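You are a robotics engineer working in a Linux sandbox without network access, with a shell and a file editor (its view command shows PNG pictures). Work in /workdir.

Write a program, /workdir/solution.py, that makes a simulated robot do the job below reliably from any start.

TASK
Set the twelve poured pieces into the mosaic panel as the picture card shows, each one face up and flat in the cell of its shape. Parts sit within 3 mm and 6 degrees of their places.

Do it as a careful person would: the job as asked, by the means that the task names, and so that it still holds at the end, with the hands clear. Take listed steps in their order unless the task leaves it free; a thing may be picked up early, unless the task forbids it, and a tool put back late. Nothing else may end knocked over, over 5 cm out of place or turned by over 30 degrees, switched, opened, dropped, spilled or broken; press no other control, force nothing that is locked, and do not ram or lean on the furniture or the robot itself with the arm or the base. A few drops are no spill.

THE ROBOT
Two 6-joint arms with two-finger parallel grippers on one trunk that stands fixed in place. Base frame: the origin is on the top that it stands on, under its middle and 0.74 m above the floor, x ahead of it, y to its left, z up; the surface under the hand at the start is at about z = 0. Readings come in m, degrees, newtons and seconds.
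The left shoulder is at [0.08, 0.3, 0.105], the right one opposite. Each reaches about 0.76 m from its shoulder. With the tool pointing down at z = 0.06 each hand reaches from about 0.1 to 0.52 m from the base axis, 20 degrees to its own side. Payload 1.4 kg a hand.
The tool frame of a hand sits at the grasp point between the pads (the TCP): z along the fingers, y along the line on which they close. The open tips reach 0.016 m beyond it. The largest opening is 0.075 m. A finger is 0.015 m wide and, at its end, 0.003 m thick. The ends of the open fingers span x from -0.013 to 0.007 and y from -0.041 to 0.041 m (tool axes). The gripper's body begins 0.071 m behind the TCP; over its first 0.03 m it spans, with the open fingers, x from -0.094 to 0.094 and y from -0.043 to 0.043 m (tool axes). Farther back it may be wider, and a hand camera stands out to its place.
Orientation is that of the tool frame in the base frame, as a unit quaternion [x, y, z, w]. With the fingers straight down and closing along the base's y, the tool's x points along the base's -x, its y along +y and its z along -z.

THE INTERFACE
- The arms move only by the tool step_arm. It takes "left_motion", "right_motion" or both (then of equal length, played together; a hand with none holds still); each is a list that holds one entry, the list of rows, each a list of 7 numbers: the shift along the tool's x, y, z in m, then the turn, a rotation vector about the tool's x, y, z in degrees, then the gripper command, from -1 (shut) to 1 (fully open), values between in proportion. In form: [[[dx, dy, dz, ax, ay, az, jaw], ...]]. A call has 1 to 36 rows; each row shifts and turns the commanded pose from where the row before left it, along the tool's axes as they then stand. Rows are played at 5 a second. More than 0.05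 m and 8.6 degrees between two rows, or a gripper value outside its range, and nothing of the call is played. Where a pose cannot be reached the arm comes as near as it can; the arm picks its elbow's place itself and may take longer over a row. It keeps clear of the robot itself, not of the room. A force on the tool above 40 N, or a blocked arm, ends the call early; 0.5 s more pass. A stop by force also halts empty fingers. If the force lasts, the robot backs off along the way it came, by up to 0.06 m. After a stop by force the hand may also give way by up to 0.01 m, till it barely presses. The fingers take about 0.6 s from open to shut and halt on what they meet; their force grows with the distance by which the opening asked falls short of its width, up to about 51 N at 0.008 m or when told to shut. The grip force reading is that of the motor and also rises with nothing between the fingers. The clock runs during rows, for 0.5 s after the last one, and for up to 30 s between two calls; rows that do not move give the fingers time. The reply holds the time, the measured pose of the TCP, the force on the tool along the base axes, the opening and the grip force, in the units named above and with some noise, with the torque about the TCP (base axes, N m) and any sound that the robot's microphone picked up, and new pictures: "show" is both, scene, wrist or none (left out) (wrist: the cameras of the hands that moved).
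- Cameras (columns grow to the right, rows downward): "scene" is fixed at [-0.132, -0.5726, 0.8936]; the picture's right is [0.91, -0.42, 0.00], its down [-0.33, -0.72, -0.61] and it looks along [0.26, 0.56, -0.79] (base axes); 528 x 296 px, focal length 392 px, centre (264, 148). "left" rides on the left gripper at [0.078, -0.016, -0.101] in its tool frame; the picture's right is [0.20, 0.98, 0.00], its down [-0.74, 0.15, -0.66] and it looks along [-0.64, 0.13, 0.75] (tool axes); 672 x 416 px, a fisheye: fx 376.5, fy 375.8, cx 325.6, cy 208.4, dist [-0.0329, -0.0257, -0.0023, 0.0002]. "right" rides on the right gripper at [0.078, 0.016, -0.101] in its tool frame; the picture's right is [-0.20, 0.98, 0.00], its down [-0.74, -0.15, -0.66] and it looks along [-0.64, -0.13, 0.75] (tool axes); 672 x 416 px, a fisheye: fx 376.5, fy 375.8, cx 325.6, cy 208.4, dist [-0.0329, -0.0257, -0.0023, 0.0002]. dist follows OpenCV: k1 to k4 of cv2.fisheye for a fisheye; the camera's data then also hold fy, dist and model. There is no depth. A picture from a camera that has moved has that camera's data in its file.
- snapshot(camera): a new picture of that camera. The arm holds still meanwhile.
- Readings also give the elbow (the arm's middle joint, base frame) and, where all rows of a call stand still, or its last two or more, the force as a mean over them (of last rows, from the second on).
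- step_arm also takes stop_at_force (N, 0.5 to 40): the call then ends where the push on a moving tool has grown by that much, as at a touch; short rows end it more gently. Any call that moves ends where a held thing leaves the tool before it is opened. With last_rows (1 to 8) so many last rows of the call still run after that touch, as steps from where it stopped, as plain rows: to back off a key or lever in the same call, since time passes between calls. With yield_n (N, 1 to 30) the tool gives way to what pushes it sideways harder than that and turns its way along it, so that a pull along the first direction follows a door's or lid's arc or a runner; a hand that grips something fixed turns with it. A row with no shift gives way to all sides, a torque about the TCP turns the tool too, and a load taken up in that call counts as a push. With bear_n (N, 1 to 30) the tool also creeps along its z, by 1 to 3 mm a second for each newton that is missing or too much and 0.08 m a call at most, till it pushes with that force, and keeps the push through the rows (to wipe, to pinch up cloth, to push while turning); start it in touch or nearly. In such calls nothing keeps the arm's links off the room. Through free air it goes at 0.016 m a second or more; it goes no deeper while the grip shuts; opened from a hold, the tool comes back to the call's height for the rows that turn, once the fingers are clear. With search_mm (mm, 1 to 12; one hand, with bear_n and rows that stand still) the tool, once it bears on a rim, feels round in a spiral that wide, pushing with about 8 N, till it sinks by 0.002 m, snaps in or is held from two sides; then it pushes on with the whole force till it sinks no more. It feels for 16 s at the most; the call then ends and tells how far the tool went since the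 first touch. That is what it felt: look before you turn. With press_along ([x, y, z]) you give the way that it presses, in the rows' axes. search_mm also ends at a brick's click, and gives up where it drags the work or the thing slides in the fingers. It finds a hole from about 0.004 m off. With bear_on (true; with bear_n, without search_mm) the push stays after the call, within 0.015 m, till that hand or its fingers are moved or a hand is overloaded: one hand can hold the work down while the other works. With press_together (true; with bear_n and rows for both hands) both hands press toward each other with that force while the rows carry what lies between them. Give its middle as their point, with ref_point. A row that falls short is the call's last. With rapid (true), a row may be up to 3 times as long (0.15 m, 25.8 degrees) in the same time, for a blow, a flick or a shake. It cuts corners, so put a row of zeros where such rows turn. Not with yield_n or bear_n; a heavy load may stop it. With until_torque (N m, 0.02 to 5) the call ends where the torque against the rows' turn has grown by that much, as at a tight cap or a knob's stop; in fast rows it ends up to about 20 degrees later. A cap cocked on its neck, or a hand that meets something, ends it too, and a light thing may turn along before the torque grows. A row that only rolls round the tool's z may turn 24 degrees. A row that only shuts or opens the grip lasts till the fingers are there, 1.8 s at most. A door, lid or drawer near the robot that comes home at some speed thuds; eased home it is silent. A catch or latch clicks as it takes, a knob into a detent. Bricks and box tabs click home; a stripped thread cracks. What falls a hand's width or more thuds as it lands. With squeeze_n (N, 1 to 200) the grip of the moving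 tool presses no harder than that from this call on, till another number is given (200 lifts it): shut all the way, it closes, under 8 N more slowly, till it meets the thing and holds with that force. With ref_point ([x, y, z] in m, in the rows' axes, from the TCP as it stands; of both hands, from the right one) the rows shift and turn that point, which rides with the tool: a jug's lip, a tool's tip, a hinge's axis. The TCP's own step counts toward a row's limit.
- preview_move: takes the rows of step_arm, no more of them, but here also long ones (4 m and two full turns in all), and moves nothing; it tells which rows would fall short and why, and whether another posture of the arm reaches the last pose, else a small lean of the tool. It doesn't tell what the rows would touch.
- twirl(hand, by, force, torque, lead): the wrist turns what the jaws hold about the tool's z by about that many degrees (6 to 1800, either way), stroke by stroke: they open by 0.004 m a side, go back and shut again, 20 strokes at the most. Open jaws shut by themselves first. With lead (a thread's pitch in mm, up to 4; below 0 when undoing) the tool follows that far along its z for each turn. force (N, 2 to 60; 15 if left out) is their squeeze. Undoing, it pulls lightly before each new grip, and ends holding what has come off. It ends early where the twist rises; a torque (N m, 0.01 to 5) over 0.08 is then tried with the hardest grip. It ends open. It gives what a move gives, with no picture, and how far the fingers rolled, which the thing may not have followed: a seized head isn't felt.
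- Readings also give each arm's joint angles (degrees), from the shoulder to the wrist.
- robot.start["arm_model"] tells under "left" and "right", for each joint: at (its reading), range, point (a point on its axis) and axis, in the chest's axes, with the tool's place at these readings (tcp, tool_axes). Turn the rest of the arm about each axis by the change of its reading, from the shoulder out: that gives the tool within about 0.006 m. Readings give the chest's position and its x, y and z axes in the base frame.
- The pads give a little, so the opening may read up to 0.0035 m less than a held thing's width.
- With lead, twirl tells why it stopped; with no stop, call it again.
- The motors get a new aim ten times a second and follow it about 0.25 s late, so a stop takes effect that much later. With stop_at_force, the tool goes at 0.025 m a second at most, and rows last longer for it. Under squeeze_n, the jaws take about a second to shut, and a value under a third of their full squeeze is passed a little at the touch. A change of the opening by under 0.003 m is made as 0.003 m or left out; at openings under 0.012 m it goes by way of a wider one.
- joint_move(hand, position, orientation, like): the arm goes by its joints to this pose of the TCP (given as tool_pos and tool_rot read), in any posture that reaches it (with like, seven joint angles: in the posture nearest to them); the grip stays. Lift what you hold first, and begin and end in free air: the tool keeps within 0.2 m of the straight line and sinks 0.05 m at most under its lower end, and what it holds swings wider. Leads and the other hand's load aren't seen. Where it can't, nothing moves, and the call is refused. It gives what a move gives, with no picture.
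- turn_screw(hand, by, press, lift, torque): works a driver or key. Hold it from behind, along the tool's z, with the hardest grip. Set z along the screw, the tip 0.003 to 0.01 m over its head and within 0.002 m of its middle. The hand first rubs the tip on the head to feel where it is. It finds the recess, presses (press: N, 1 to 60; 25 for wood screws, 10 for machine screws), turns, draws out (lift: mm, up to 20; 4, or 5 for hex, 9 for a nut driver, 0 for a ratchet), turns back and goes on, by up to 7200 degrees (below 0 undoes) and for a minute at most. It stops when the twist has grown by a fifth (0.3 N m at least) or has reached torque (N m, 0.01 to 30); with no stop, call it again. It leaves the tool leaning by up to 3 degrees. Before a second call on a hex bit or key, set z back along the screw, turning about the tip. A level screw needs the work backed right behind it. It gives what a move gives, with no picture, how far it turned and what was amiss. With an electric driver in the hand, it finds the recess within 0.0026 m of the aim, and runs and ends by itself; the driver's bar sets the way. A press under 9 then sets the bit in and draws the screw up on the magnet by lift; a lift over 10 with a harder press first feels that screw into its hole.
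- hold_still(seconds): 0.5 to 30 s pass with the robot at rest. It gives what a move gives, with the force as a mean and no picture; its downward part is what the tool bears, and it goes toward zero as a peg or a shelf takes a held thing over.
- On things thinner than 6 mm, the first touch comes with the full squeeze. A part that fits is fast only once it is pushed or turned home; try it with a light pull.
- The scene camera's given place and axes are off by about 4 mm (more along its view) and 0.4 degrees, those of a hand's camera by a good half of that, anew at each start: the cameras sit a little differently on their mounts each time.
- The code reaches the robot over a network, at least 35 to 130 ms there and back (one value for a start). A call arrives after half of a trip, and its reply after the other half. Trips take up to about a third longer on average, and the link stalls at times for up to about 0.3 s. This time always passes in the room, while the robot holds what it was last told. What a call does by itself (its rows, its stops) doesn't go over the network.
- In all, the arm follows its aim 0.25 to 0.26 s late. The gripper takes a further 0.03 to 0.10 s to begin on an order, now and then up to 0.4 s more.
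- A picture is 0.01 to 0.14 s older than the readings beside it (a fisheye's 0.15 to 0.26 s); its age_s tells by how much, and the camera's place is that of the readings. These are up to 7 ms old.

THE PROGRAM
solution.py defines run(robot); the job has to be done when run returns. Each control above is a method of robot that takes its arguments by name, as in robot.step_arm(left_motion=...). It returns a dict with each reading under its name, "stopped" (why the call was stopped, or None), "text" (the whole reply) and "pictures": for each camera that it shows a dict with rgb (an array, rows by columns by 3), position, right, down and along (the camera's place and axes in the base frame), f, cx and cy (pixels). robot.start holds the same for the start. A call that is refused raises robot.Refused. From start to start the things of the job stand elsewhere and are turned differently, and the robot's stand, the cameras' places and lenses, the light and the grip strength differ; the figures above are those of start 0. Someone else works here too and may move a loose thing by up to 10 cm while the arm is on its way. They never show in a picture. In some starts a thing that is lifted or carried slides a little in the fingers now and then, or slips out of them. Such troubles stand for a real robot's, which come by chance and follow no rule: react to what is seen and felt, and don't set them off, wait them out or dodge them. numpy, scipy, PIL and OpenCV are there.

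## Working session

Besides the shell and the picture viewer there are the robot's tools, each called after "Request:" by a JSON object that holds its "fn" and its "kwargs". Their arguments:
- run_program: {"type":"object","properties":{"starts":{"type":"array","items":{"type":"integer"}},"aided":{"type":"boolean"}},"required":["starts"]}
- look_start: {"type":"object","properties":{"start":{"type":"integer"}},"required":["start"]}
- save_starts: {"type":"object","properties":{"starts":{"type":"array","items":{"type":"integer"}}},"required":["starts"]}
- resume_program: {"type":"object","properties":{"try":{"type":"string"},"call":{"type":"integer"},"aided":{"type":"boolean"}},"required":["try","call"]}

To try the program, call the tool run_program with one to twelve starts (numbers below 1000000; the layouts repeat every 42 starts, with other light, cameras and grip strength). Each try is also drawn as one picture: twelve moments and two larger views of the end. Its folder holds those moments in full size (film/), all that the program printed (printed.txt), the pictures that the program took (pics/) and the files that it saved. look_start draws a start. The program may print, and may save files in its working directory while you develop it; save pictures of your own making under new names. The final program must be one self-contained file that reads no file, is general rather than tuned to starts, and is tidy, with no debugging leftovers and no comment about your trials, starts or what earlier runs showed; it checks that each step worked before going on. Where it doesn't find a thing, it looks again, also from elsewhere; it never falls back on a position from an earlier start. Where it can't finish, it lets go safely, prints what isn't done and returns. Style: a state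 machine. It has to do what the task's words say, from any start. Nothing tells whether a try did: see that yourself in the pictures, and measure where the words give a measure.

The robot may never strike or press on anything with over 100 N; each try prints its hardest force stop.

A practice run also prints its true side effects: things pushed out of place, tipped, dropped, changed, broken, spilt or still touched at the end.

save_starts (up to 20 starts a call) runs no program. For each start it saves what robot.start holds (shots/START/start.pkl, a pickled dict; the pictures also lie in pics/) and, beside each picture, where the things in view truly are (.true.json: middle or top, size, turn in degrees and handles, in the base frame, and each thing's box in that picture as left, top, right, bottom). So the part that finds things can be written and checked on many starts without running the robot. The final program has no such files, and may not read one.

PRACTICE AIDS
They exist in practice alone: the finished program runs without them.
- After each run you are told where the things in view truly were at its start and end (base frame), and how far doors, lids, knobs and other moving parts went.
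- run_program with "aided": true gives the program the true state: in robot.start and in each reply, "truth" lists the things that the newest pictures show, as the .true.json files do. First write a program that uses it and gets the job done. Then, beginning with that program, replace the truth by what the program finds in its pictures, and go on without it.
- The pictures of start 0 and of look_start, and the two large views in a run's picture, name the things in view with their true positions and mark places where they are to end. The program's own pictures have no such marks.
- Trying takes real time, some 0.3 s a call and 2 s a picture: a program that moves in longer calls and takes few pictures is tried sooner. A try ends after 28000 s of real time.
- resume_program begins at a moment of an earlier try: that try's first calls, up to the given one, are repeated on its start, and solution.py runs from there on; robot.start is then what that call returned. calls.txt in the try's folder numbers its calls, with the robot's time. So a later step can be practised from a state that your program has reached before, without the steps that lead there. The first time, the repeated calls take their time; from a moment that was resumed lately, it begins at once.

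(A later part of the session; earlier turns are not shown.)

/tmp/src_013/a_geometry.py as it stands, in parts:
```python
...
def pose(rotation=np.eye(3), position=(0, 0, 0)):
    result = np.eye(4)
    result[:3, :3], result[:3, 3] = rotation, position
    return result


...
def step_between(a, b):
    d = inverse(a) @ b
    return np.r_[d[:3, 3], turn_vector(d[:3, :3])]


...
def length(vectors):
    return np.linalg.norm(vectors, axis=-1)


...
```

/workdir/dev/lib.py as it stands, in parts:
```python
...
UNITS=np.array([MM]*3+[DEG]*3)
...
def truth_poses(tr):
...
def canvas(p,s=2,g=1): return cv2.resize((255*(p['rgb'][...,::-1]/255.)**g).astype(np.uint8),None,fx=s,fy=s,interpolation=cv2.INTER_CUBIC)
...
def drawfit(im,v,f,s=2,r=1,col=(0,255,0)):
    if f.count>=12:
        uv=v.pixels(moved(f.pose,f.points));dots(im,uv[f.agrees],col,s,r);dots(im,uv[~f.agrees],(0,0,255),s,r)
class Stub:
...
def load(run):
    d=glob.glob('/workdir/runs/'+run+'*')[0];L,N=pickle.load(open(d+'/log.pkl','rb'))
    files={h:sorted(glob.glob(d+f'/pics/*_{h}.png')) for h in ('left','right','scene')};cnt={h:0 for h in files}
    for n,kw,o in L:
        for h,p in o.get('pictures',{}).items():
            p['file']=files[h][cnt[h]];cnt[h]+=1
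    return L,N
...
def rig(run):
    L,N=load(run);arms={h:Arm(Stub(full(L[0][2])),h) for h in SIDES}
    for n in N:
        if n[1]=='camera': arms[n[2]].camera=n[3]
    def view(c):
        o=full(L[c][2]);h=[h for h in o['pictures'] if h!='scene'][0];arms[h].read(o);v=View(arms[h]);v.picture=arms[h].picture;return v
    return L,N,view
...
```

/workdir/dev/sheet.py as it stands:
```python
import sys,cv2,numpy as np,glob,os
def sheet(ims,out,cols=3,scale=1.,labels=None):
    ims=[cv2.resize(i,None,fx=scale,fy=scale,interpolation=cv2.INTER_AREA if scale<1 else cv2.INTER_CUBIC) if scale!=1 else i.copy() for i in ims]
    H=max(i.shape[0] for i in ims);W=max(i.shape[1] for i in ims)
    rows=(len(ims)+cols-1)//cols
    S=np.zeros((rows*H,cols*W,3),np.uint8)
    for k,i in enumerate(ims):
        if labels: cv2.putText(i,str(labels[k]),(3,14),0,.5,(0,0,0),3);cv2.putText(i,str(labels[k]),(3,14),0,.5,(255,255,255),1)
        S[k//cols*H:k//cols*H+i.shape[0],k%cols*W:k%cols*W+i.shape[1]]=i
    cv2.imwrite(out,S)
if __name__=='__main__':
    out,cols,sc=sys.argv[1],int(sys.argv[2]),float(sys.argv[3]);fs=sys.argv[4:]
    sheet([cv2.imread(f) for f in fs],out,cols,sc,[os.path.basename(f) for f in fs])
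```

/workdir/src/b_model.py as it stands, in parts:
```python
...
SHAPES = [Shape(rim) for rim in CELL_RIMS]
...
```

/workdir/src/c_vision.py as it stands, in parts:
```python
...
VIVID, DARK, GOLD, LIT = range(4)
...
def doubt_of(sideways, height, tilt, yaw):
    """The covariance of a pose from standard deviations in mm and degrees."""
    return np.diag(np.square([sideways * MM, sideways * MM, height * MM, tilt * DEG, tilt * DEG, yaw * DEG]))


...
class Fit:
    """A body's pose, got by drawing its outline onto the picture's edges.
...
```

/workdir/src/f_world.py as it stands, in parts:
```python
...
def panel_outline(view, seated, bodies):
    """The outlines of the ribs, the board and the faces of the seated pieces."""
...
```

```bash
cd /workdir; cat dev/show.py dev/moved.py dev/ed.py; grep -v "near\|error" runs/015_start39/said.txt | tail -70; python dev/moved.py 015
```

```text
"""show.py RUN call[,call..] [cols] [scale] : pictures with the fits drawn in"""
from lib import *
run=sys.argv[1];L,N=load(run);calls=[int(c) for c in sys.argv[2].split(',')]
cols=int(sys.argv[3]) if len(sys.argv)>3 else 2;s=float(sys.argv[4]) if len(sys.argv)>4 else 1.4
ims=[]
for c in calls:
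    for h,p in full(L[c][2])['pictures'].items():
        im=canvas(p,s,.8);txt=[]
        for n in N:
            if n[1]=='fit' and n[2]==c and n[3]==h:
                txt.append((n[4] if not isinstance(n[4],tuple) else (n[4][0],int(n[4][1])),round(float(n[6]),2),n[7]))
                if n[8] is not None and not (isinstance(n[4],tuple) and n[4][0]=='spot'):
                    uv=n[8].astype(float);dots(im,uv[n[9]],(0,255,0),s,1);dots(im,uv[~n[9]],(0,0,255),s,1)
        print(c,h,'open %.1f'%(L[c][2][h+'_opening']*1000),' '.join('%s:%.2f/%d'%t for t in txt))
        cv2.putText(im,str(c),(5,25),0,.8,(255,255,0),2);ims.append(im)
sheet(ims,'/tmp/a.png',cols)
"""moved.py RUNGLOB : things that jumped while not held, and slips"""
from lib import *
for d in sorted(glob.glob('/workdir/runs/'+sys.argv[1]+'*')):
    if not os.path.exists(d+'/log.pkl') or not os.path.exists(d+'/said.txt'): continue
    run=os.path.basename(d);L=pickle.load(open(d+'/log.pkl','rb'))[0];S=said(run) if glob.glob('/workdir/runs/'+run+'*')[0]==d else [l for l in open(d+'/said.txt').read().split('\n') if l and l[0].isdigit()]
    grips={}
    for l in S:
        w=l.split()
        if w[1] in('grip','drag'): grips.setdefault(int(w[2]),int(w[0]))
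    last={};out=[]
    for c,(n,kw,o) in enumerate(L):
        for k,p in truth_poses(o.get('truth',[])).items():
            if k in last and c<=grips.get(k,1e9) and length((p-last[k][1])[:2,3])>0.003: out.append('%s %d-%d by %.0f'%(k,last[k][0],c,1000*length((p-last[k][1])[:2,3])))
            last[k]=(c,p)
    print(run,len(L),out,[l[:60] for l in S if 'interrupted' in l or 'slid' in l][:6])
def sub(f,a,b,n=1):
    p='/workdir/src/'+f;import glob;p=glob.glob(p+'*')[0];s=open(p).read()
    assert s.count(a)>=1,(f,a[:60]);assert n!=1 or s.count(a)==1,('many',f,a[:60])
    open(p,'w').write(s.replace(a,b))
def between(f,a,z,b):
    import glob;p=glob.glob('/workdir/src/'+f+'*')[0];s=open(p).read();i=s.index(a);j=s.index(z,i+1) if z else len(s)
    open(p,'w').write(s[:i]+b+s[j:])
72 reach 8
73 grip 8
76   held [ 1.61 -0.35  0.4   0.93 -0.04 -2.48]
76 carry 8
77 insert 8
80 inspect 8
81   askew [-0.44 -2.53  3.42 -9.95 -1.88 -1.45] True
81 choose 8
81   plan 8 -1 Touch cost 0.2 [ 0.41 -0.07]
82 reach 8
83 choose 8
83   plan 3 -1 Grasp cost 5.2 None
84 reach 3
85 grip 3
91   held [-0.77 -0.55 -0.19 -0.46  0.14  0.74]
91 carry 3
92   slid 1.39 -> 1.39 [ 0.01 -0.01 -0.    0.    0.    0.  ]
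92 insert 3
95 inspect 3
96 choose 3
96   plan 6 1 Grasp cost 3.5 [0.26 0.04]
98 reach 6
99 grip 6
101   held [-0.6  -0.12  1.7   0.77 -0.26  0.31]
101 lay_down 6
103 inspect 6
104 choose 6
104   plan 6 -1 Grasp cost 2.1 None
106 reach 6
107 grip 6
109   held [ 0.35 -0.32  1.41 -0.23 -0.7  -0.15]
109 carry 6
110 insert 6
113 inspect 6
114 choose 6
114   plan 7 -1 Grasp cost 5.7 [ 0.2  -0.12]
115 reach 7
116 grip 7
120   held [-0.05  0.06  0.54  0.05 -1.03  0.82]
120 lay_down 7
123 inspect 7
124 choose 7
124   plan 7 -1 Grasp cost 1.0 None
125 reach 7
126 grip 7
128   held [-0.2   0.2   0.4   0.26  0.31 -0.12]
128 carry 7
129 insert 7
132 inspect 7
133 choose 7
133   plan 10 1 Grasp cost 4.1 [0.26 0.04]
135 reach 10
136 grip 10
138   held [ 0.8  -0.19  1.35 -0.62 -0.02 -0.17]
138 lay_down 10
140 inspect 10
141 choose 10
141   plan 10 -1 Grasp cost 2.4 None
143 reach 10
144 grip 10
146   held [-1.7   0.02 -0.22  0.67  0.23  0.09]
146 carry 10
147 insert 10
149 inspect 10
150 choose 10
150   plan 1 1 Touch cost 11.6 [0.52 0.15]
152 reach 1
153 choose 1
153 check 1
157 finish 1
015_start12 228 [] ['32   interrupted: stopped in row 8 (left hand): the held thi', '155   interrupted: stopped in row 7 (left hand): the held th', "169   interrupted: the goal is beyond the joints' range", '211   interrupted: stopped in row 9 (left hand): the held th']
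015_start29 150 [] []
015_start3 160 [] ['55   slid 0.20 -> 1.94 [ 0.92 -2.47  0.15 -2.27 -0.56 -5.02]', '77   slid 1.92 -> 1.96 [-0.01 -0.13  0.8   0.54  0.27 -0.48]', '98   interrupted: stopped in row 4 (right hand): the held th']
015_start31 151 [] []
015_start37 239 ['6 124-125 by 70'] ['70   slid 1.91 -> 1.91 [-1.29 -0.45  0.95  0.06  0.8   0.22]', '123 slide 6']
015_start39 159 ['1 152-153 by 78'] ['92   slid 1.39 -> 1.39 [ 0.01 -0.01 -0.    0.    0.    0.  ]']
015_start4 158 [] []
015_start7 318 ['6 22-23 by 66'] ['45   interrupted: stopped in row 8 (left hand): the held thi', '73   interrupted: stopped in row 8 (right hand): the held th', '177   slid 1.77 -> 1.82 [-0.29 -0.06 -0.07  0.22  0.94 -0.9 ', "223   interrupted: the goal is beyond the joints' range"]
```

View /workdir/runs/015_start39/film.png

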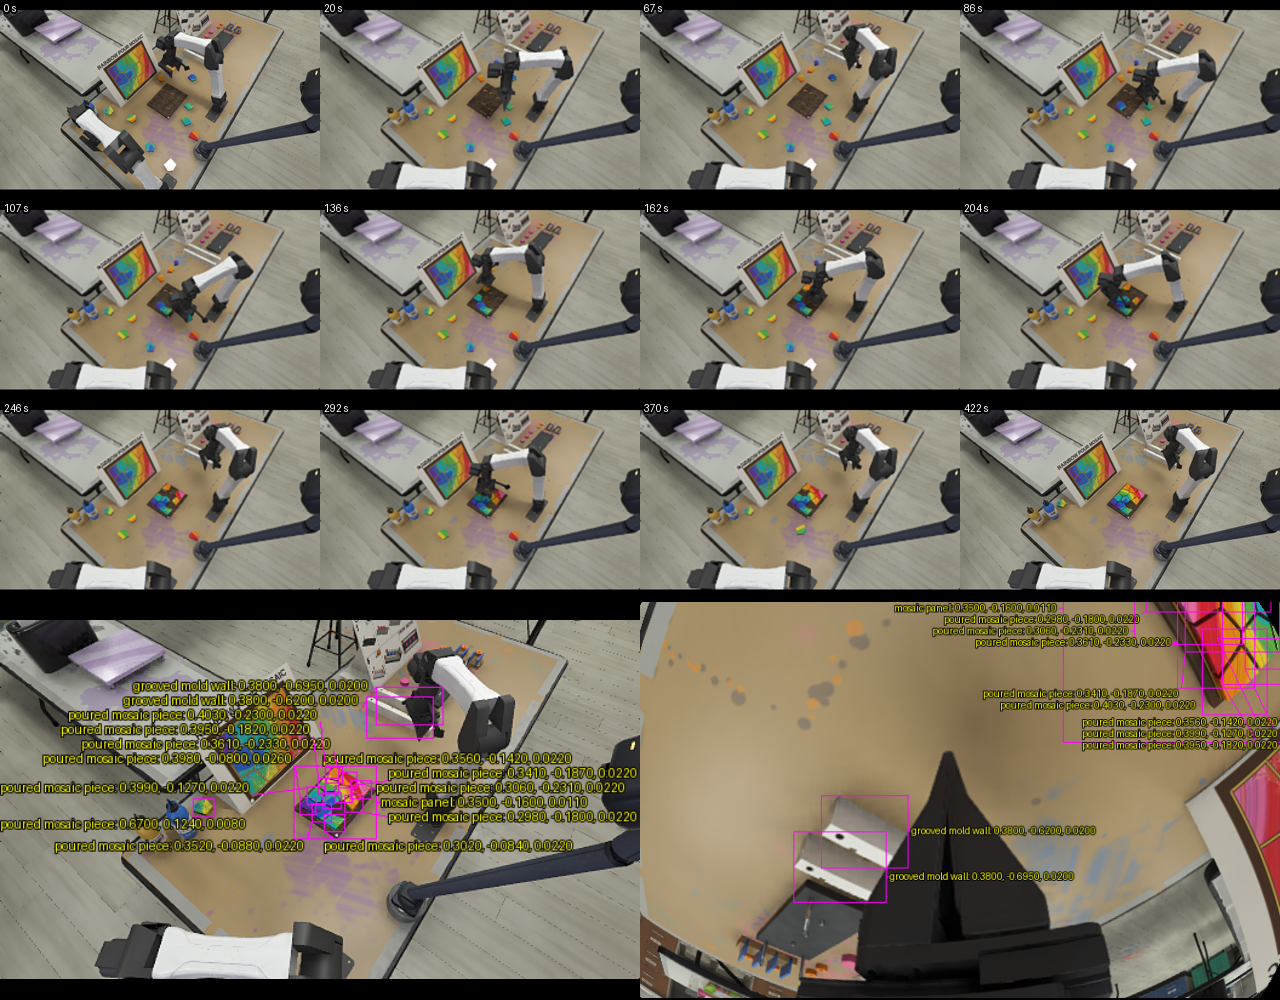

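```bash
cd /workdir/dev; python show.py 015_start39 81,83,153,155 2 1.3; grep -A8 "^77 insert" ../runs/015_start39/said.txt
```

```text
81 right open 41.6 12:0.74/532 ('seat', 8):0.64/58 ('spot', 6):0.92/125 ('spot', 1):0.97/132 1:0.95/132 6:0.93/125 ('askew', 8):0.98/58
83 right open 0.0 12:0.84/567 ('seat', 8):0.76/59 ('spot', 6):0.93/126 ('spot', 1):0.98/132 1:0.98/132 6:0.93/127
153 left open 0.0 ('spot', 1):0.95/131 1:0.95/131
155 right open 0.0 12:0.91/1231 ('seat', 0):1.00/68 ('seat', 2):1.00/68 ('seat', 3):1.00/75 ('seat', 4):1.00/72 ('seat', 5):1.00/66 ('seat', 6):1.00/69 ('seat', 7):1.00/70 ('seat', 9):1.00/53 ('seat', 10):1.00/73 ('seat', 11):1.00/68
77 insert 8
78   near [ 0.93 -0.77 21.68  0.24 -0.22  0.07] 1.0 21.8
79   near [ 1.11 -0.38 11.15 -0.05 -0.26  0.13] 1.2 11.2
80   near [-0.11  0.62  6.95  0.12  0.16 -0.18] 0.7 7.0
80 inspect 8
81   askew [-0.44 -2.53  3.42 -9.95 -1.88 -1.45] True
81 choose 8
81   plan 8 -1 Touch cost 0.2 [ 0.41 -0.07]
82 reach 8
```

View /tmp/a.png

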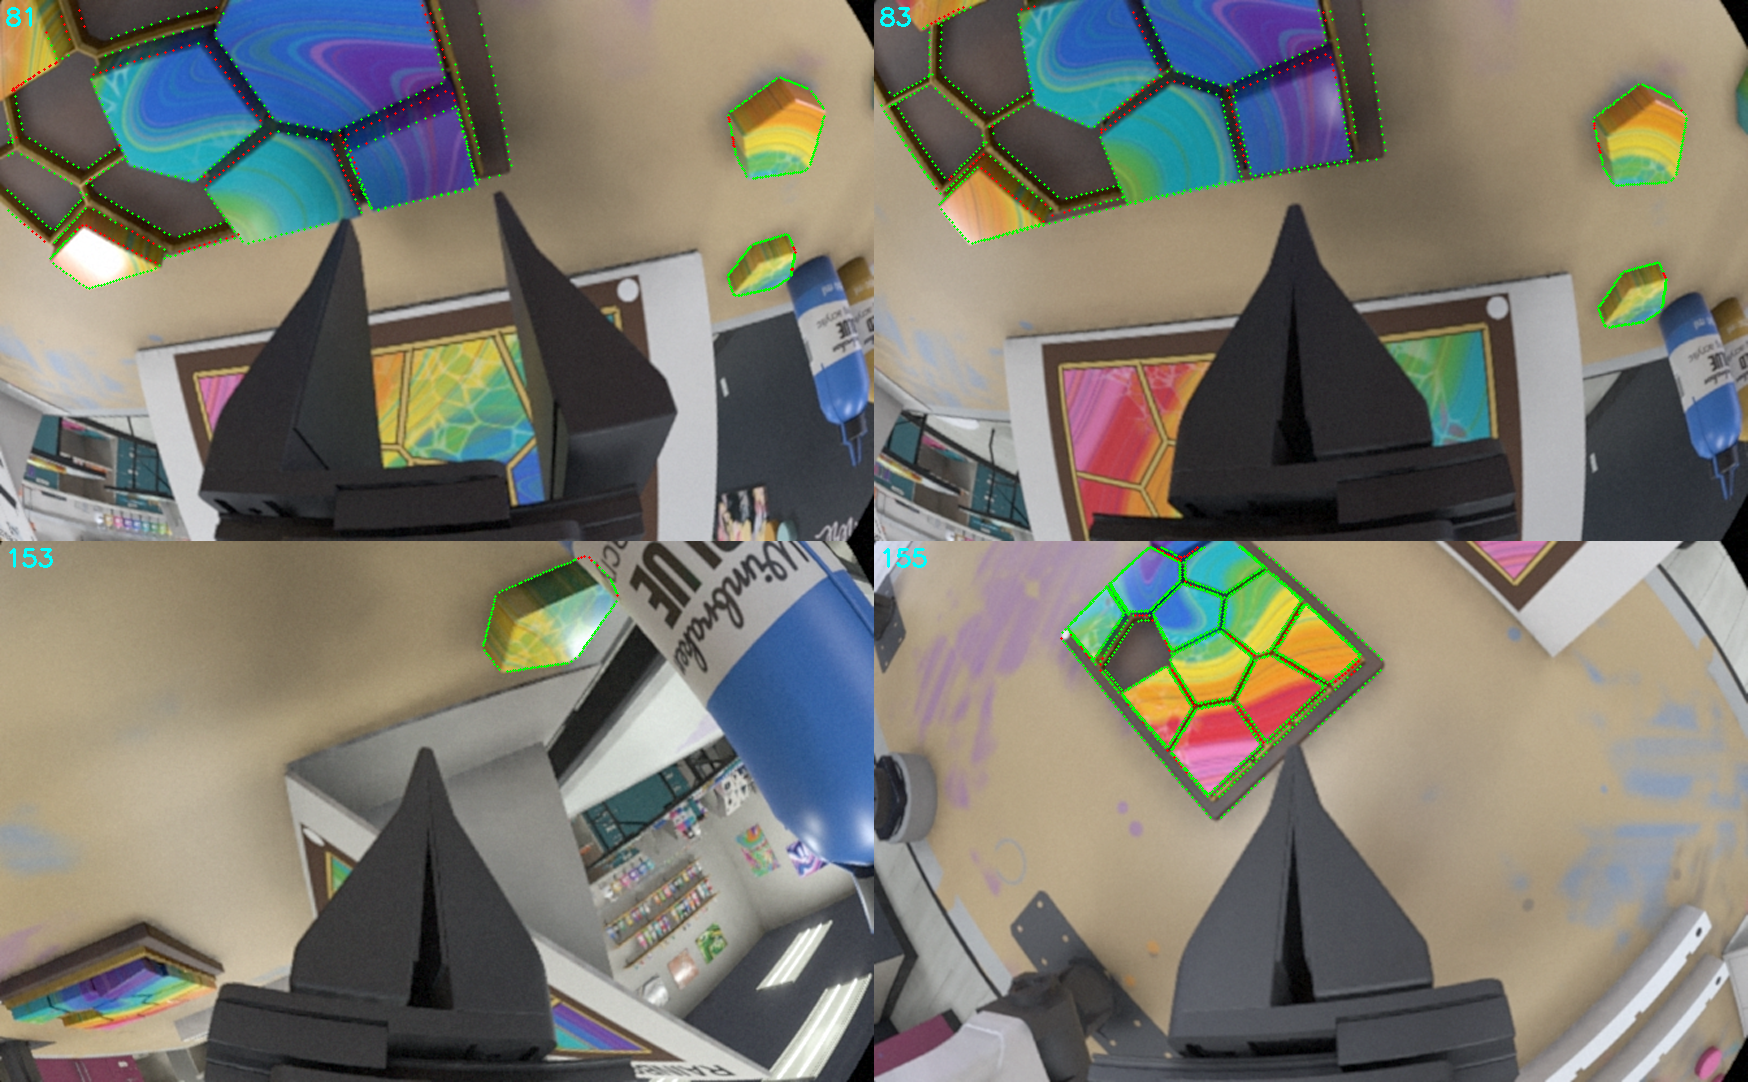

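```bash
cd /workdir/dev; python show.py 015_start39 78,79,80,157 2 1.3; cat > t.py <<'E'
from lib import *
import collections
rows=[];pan=[]
for d in sorted(glob.glob('/workdir/runs/015*')):
    run=os.path.basename(d);L,N=pickle.load(open(d+'/log.pkl','rb'))
    for n in N:
        if n[1]=='fit' and isinstance(n[4],tuple) and n[4][0]=='seat':
            T=truth_poses(L[n[2]][2].get('truth',[]));k=n[4][1]
            z=T[k][2,3] if k in T else -1
            tr=[t for t in L[n[2]][2]['truth']]
            ok=k in T and 12 in T and length((T[k]-T[12]@SHAPES[k].seat)[:2,3])<0.0022 and abs(z-0.014)<0.0008
            rows.append((run,n[2],k,n[6],n[7],ok,length(n[5][:3,3])))
        if n[1]=='fit' and n[4]==12: pan.append((round(n[6],2),run[4:],n[2],n[7]))
good=sorted((round(r[3],2),r[0][4:],r[1],int(r[2])) for r in rows if r[5]);print(len(good),good[:20])
print('bad',[(round(r[3],2),r[0][4:],r[1],int(r[2])) for r in rows if not r[5]])
print(len(pan),np.percentile([p[0] for p in pan],[1,5,10,25,50,75]));print([p for p in sorted(pan) if p[0]>0.55][:40])
E
python t.py | sed 's/np.float64//g'
```

```text
78 right open 35.6 held:0.70/76 12:0.77/528
79 right open 35.6 held:0.71/76 12:0.74/503
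80 right open 35.6 held:0.55/76 12:0.78/484
157 left open 0.0 12:0.94/530 ('seat', 8):0.76/59
179 [((0.8), 'start37', 74, 8), ((0.84), 'start39', 96, 3), ((0.86), 'start3', 131, 8), ((0.87), 'start31', 148, 3), ((0.93), 'start29', 60, 6), ((0.93), 'start31', 95, 0), ((0.93), 'start37', 29, 4), ((0.94), 'start12', 63, 4), ((0.94), 'start29', 52, 11), ((0.96), 'start12', 94, 1), ((0.96), 'start37', 232, 7), ((0.96), 'start7', 311, 2), ((0.97), 'start12', 112, 5), ((0.97), 'start29', 78, 1), ((0.97), 'start29', 95, 9), ((0.97), 'start3', 121, 3), ((0.97), 'start31', 131, 2), ((0.98), 'start12', 131, 8), ((0.98), 'start29', 144, 8), ((0.98), 'start37', 37, 5)]
bad [((0.64), 'start39', 81, 8), ((0.76), 'start39', 83, 8), ((0.76), 'start39', 157, 8), ((0.02), 'start7', 48, 10), ((0.23), 'start7', 51, 10), ((0.45), 'start7', 52, 10), ((0.56), 'start7', 53, 10), ((0.56), 'start7', 55, 10), ((0.6), 'start7', 57, 10), ((0.22), 'start7', 62, 10), ((0.17), 'start7', 87, 10), ((0.29), 'start7', 99, 10), ((0.11), 'start7', 103, 10), ((0.23), 'start7', 106, 10), ((0.66), 'start7', 107, 10), ((0.69), 'start7', 109, 10), ((0.13), 'start7', 161, 10), ((0.02), 'start7', 170, 10), ((0.22), 'start7', 173, 10), ((0.65), 'start7', 177, 10), ((0.63), 'start7', 179, 10), ((0.34), 'start7', 207, 10), ((0.5), 'start7', 231, 10), ((0.48), 'start7', 237, 10), ((0.32), 'start7', 241, 10), ((0.36), 'start7', 245, 10), ((0.41), 'start7', 247, 10), ((0.23), 'start7', 255, 10), ((0.73), 'start7', 263, 10), ((0.68), 'start7', 265, 10), ((0.22), 'start7', 268, 10), ((0.44), 'start7', 276, 10), ((0.49), 'start7', 278, 10), ((0.3), 'start7', 284, 10), ((0.36), 'start7', 293, 10), ((0.42), 'start7', 295, 10), ((0.36), 'start7', 303, 10), ((0.36), 'start7', 310, 10), ((0.38), 'start7', 311, 10), ((0.52), 'start7',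 312, 10), ((0.32), 'start7', 314, 10), ((0.12), 'start7', 316, 10)]
691 [0.74 0.78 0.8  0.85 0.88 0.91]
[((0.7), 'start3', 155, 682), ((0.71), 'start37', 31, 164), ((0.72), 'start37', 27, 602), ((0.73), 'start31', 133, 183), ((0.73), 'start37', 28, 632), ((0.73), 'start39', 68, 550), ((0.73), 'start7', 159, 687), ((0.74), 'start3', 154, 684), ((0.74), 'start3', 156, 684), ((0.74), 'start39', 69, 585), ((0.74), 'start39', 79, 503), ((0.74), 'start39', 81, 532), ((0.74), 'start39', 95, 733), ((0.75), 'start29', 43, 680), ((0.75), 'start39', 71, 604), ((0.75), 'start39', 94, 729), ((0.75), 'start39', 148, 643), ((0.75), 'start7', 160, 687), ((0.76), 'start3', 153, 701), ((0.76), 'start37', 26, 622), ((0.76), 'start39', 114, 695), ((0.76), 'start39', 131, 541), ((0.77), 'start12', 183, 644), ((0.77), 'start12', 201, 266), ((0.77), 'start29', 142, 784), ((0.77), 'start3', 137, 436), ((0.77), 'start37', 135, 200), ((0.77), 'start39', 77, 544), ((0.77), 'start39', 78, 528), ((0.77), 'start39', 112, 651), ((0.77), 'start39', 113, 648), ((0.77), 'start39', 130, 585), ((0.77), 'start39', 132, 547), ((0.78), 'start12', 182, 653), ((0.78), 'start12', 186, 646), ((0.78), 'start29', 44, 742), ((0.78), 'start3', 70, 712), ((0.78), 'start3', 139, 484), ((0.78), 'start3', 152, 721), ((0.78), 'start37', 25, 647)]
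```

View /tmp/a.png

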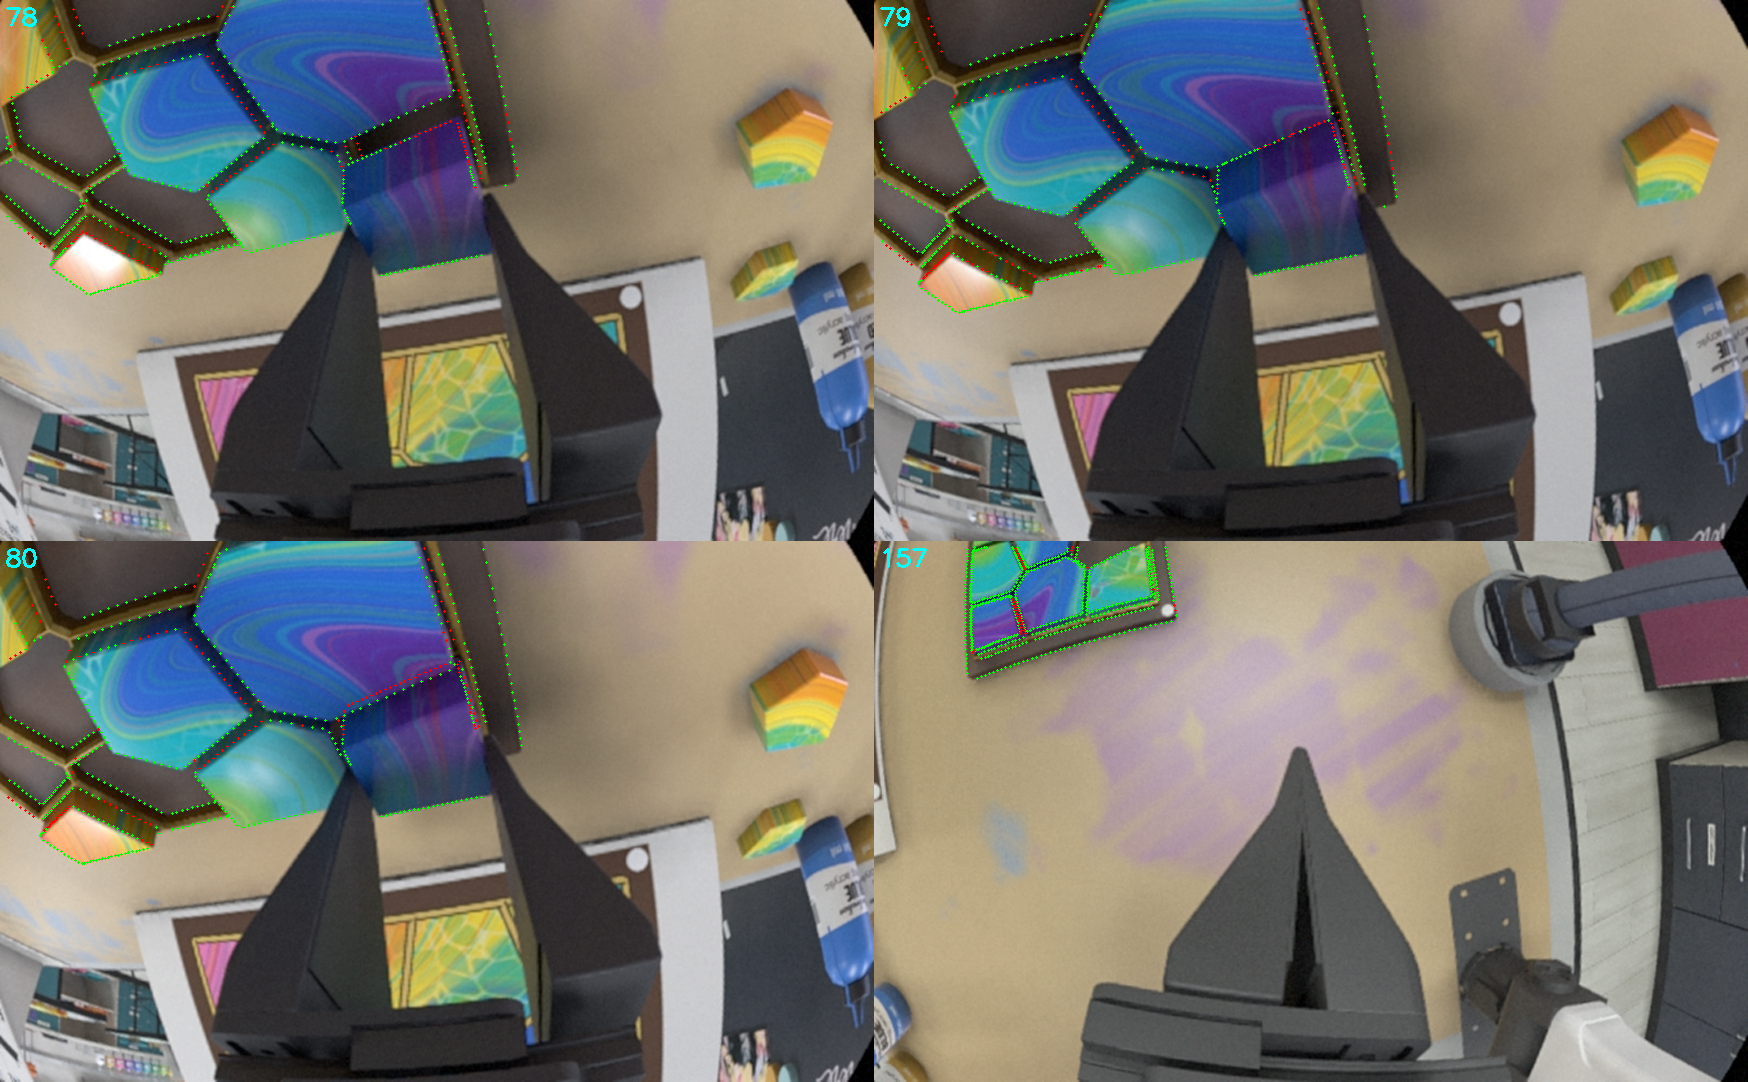

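```bash
cd /workdir/dev; cat > t.py <<'E'
from lib import *
run='015_start39';L,N,view=rig(run)
def world_at(c):
    n=[n for n in N if n[1]=='world' and n[0]<=c][-1];return n
ims=[]
for c in (78,80,81):
    v=view(c);f=[n for n in N if n[1]=='fit' and n[2]==c and n[4]==12][0];h=[n for n in N if n[1]=='fit' and n[2]==c and n[4]=='held']
    seated=world_at(c)[6];bodies=[(SHAPES[8].solid,h[0][5])] if h else [(SHAPES[8].solid,f[5]@SHAPES[8].seat)]
    full_o=panel_outline(v,seated,bodies)
    def nolid(fr):
        e,cue=full_o(fr);return e[cue!=LIT],cue[cue!=LIT]
    print(c,seated,[n[5].round(4)/UNITS if 0 else (n[4]/UNITS,round(n[5],1)) for n in N if n[1]=='update' and n[0]==c and n[3]==12])
    for name,o in (('all',full_o),('nolid',nolid)):
        for reaches in ((14,9,5,3,2),(14,14,9,9,5,5,3,2)):
            g=Fit(v,o,f[5],doubt_of(5,5,3,3),reaches)
            print('  ',name,len(reaches),'%.2f'%g.support,g.count,step_between(f[5]@SHAPES[8].seat,g.pose@SHAPES[8].seat)/UNITS)
        if c==80:
            im=canvas(v.picture,1.4,.7);drawfit(im,v,g,1.4);ims.append(im)
sheet(ims,'/tmp/a.png',2)
E
python t.py
```

```text
78 {0, 2, 4, 5, 9, 11} [(array([ 0.91,  0.34, -0.12,  0.12,  0.04, -0.16]), np.float64(2.3))]
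   all 5 0.77 528 [ 0.02  0.03 -0.02  0.01 -0.01 -0.01]
   all 8 0.77 528 [ 0.01  0.02 -0.01  0.01 -0.   -0.01]
   nolid 5 0.89 275 [ 0.08  0.65 -0.58 -0.07 -0.16 -0.29]
   nolid 8 0.89 275 [ 0.07  0.64 -0.56 -0.06 -0.15 -0.29]
80 {0, 2, 4, 5, 9, 11} [(array([-0.25, -0.41,  0.3 , -0.05,  0.02,  0.05]), np.float64(1.0))]
   all 5 0.78 484 [-0.   -0.01  0.02  0.01  0.01  0.  ]
   all 8 0.78 484 [-0.01 -0.01  0.03  0.01  0.01  0.  ]
   nolid 5 0.85 238 [ 0.01  0.97 -1.26 -0.12 -0.45 -0.41]
   nolid 8 0.85 238 [ 0.01  0.97 -1.26 -0.12 -0.45 -0.41]
81 {0, 2, 4, 5, 9, 11} [(array([ 0.58,  0.56, -0.11,  0.34,  0.16,  0.05]), np.float64(1.7))]
   all 5 0.73 546 [ 0.01  0.01  0.01  0.02  0.01 -0.  ]
   all 8 0.73 546 [ 0.02  0.01  0.01  0.02  0.01 -0.  ]
   nolid 5 0.86 270 [ 0.03  0.82 -0.88 -0.28 -0.24 -0.39]
   nolid 8 0.86 270 [ 0.03  0.82 -0.87 -0.27 -0.24 -0.39]
```

View /tmp/a.png

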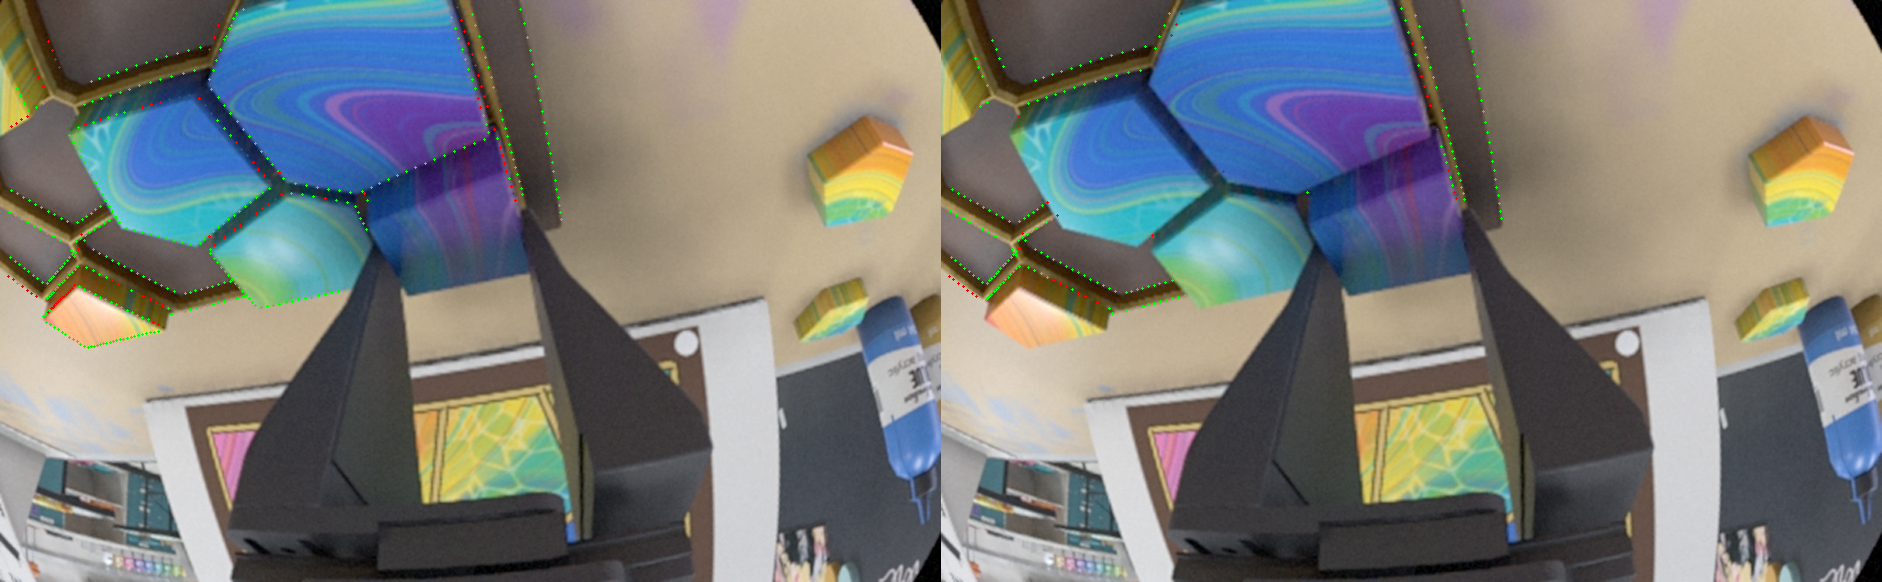

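```bash
cd /workdir; grep -v "near\|error" runs/015_start7/said.txt | grep -v " choose\| inspect\| carry\| insert\| held" | awk '$1>=36 && $1<=125' | cut -c1-130
```

```text
40   plan 10 1 Grasp cost 0.7 None
41 reach 10
42 grip 10
45 recover 10
45   lost 10 [0.34 0.19 0.06]
48 search 10
67   plan 2 -1 Grasp cost 0.9 None
68 reach 2
69 grip 2
73 recover 2
73   lost 2 [ 0.26 -0.24  0.07]
76   plan 2 -1 Grasp cost 0.9 None
77 reach 2
78 grip 2
87   plan 9 1 Grasp cost 2.9 None
89 reach 9
90 grip 9
99   plan 10 1 Grasp cost 0.8 None
100 reach 10
101 search 10
109   plan 10 1 Grasp cost 0.7 None
110 reach 10
112 search 10
115   plan 10 1 Grasp cost 0.8 None
116 reach 10
117 search 10
120   plan 10 1 Grasp cost 1.3 None
121 reach 10
122 search 10
124   plan 10 1 Grasp cost 1.2 None
125 reach 10
```

```bash
cd /workdir/dev; python show.py 015_start7 44,48,51,52,53,57 2 1.3;  cat > t.py <<'E'
from lib import *
L,N=load('015_start7')
last={}
for c,(n,kw,o) in enumerate(L):
    for t in o.get('truth',[]):
        if 'piece' in t['name']:
            k=list(truth_poses([t]))[0];s=(t['centre'],t['yaw'],t['foot_top_z'])
            if k in(7,10) and (k not in last or length(np.array(s[0])-last[k][0])>0.0015): print(c,k,s,{a:b for a,b in t.items() if a not in('name','centre','yaw','foot_top_z','box','size')})
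            last[k]=s
E
python t.py | cut -c1-150
```

```text
44 left open 54.7 held:0.96/97
48 left open 74.9 12:0.85/785 13:0.99/223 ('seat', 10):0.02/47 ('askew', 10):0.66/73 ('askew', 10):0.68/73 ('askew', 10):0.71/73 ('askew', 10):0.60/73 ('askew', 10):0.73/73 ('askew', 10):0.58/72 ('askew', 10):0.70/73 ('askew', 10):0.71/73
51 left open 74.9 12:0.88/513 ('seat', 10):0.23/73 ('spot', 7):1.00/81 1:0.94/69 6:0.98/125 7:1.00/82 ('askew', 10):0.70/73 ('askew', 10):0.82/73 ('askew', 10):0.73/73 ('askew', 10):0.78/73 ('askew', 10):0.76/71 ('askew', 10):0.73/73 ('askew', 10):0.67/73 ('askew', 10):0.77/73
52 left open 0.0 12:0.94/908 13:0.98/186 ('seat', 10):0.45/58 ('spot', 9):1.00/127 1:0.88/58 9:1.00/128 ('askew', 10):0.82/73 ('askew', 10):0.82/73 ('askew', 10):0.92/63 ('askew', 10):0.81/73 ('askew', 10):0.74/73 ('askew', 10):0.92/63 ('askew', 10):0.81/73 ('askew', 10):0.77/73
53 left open 0.0 12:0.92/960 13:0.99/303 ('seat', 10):0.56/73 ('spot', 9):0.96/128 0:0.79/56 9:0.96/128 ('askew', 10):0.80/65 ('askew', 10):0.66/73 ('askew', 10):0.55/73 ('askew', 10):0.60/63 ('askew', 10):0.59/73 ('askew', 10):0.74/62 ('askew', 10):0.73/48 ('askew', 10):0.48/73
57 right open 0.0 12:0.92/842 ('seat', 10):0.60/73 ('spot', 9):0.96/128 ('spot', 11):0.98/118 ('spot', 0):0.91/126 ('spot', 8):0.88/112 0:0.87/126 4:0.96/55 8:0.88/112 9:0.94/128 11:0.98/119 ('askew', 10):1.00/72 ('askew', 10):1.00/71 ('askew', 10):0.78/72 ('askew', 10):0.76/72 ('askew', 10):0.92/72 ('askew', 10):0.77/73 ('askew', 10):0.93/72 ('askew', 10):0.79/72
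0 7 ([0.169, 0.369, 0.008], -78.0, [0.0, 0.016]) {'tilt': 0}
0 10 ([0.263, 0.26, 0.008], -13.0, [0.0, 0.016]) {'tilt': 0}
44 10 ([0.263, 0.26, 0.058], -13.0, [0.05, 0.066]) {'tilt': 0}
45 10 ([0.264, 0.252, 0.008], 167.0, [0.0, 0.016]) {'tilt': 180}
212 7 ([0.168, 0.369, 0.078], -78.0, [0.069, 0.086]) {'tilt': 0}
213 7 ([0.263, 0.277, 0.075], 160.0, [0.066, 0.084]) {'tilt': 1}
214 7 ([0.261, 0.278, 0.024], 159.0, [0.015, 0.033]) {'tilt': 1}
215 7 ([0.258, 0.296, 0.017], 175.0, [-0.003, 0.037]) {'tilt': 25}
223 7 ([0.258, 0.296, 0.086], 176.0, [0.066, 0.106]) {'tilt': 24}
226 7 ([0.257, 0.296, 0.09], 176.0, [0.07, 0.11]) {'tilt': 24}
227 7 ([0.259, 0.295, 0.023], 176.0, [0.003, 0.042]) {'tilt': 24}
228 7 ([0.259, 0.297, 0.017], 176.0, [-0.003, 0.037]) {'tilt': 24}
```

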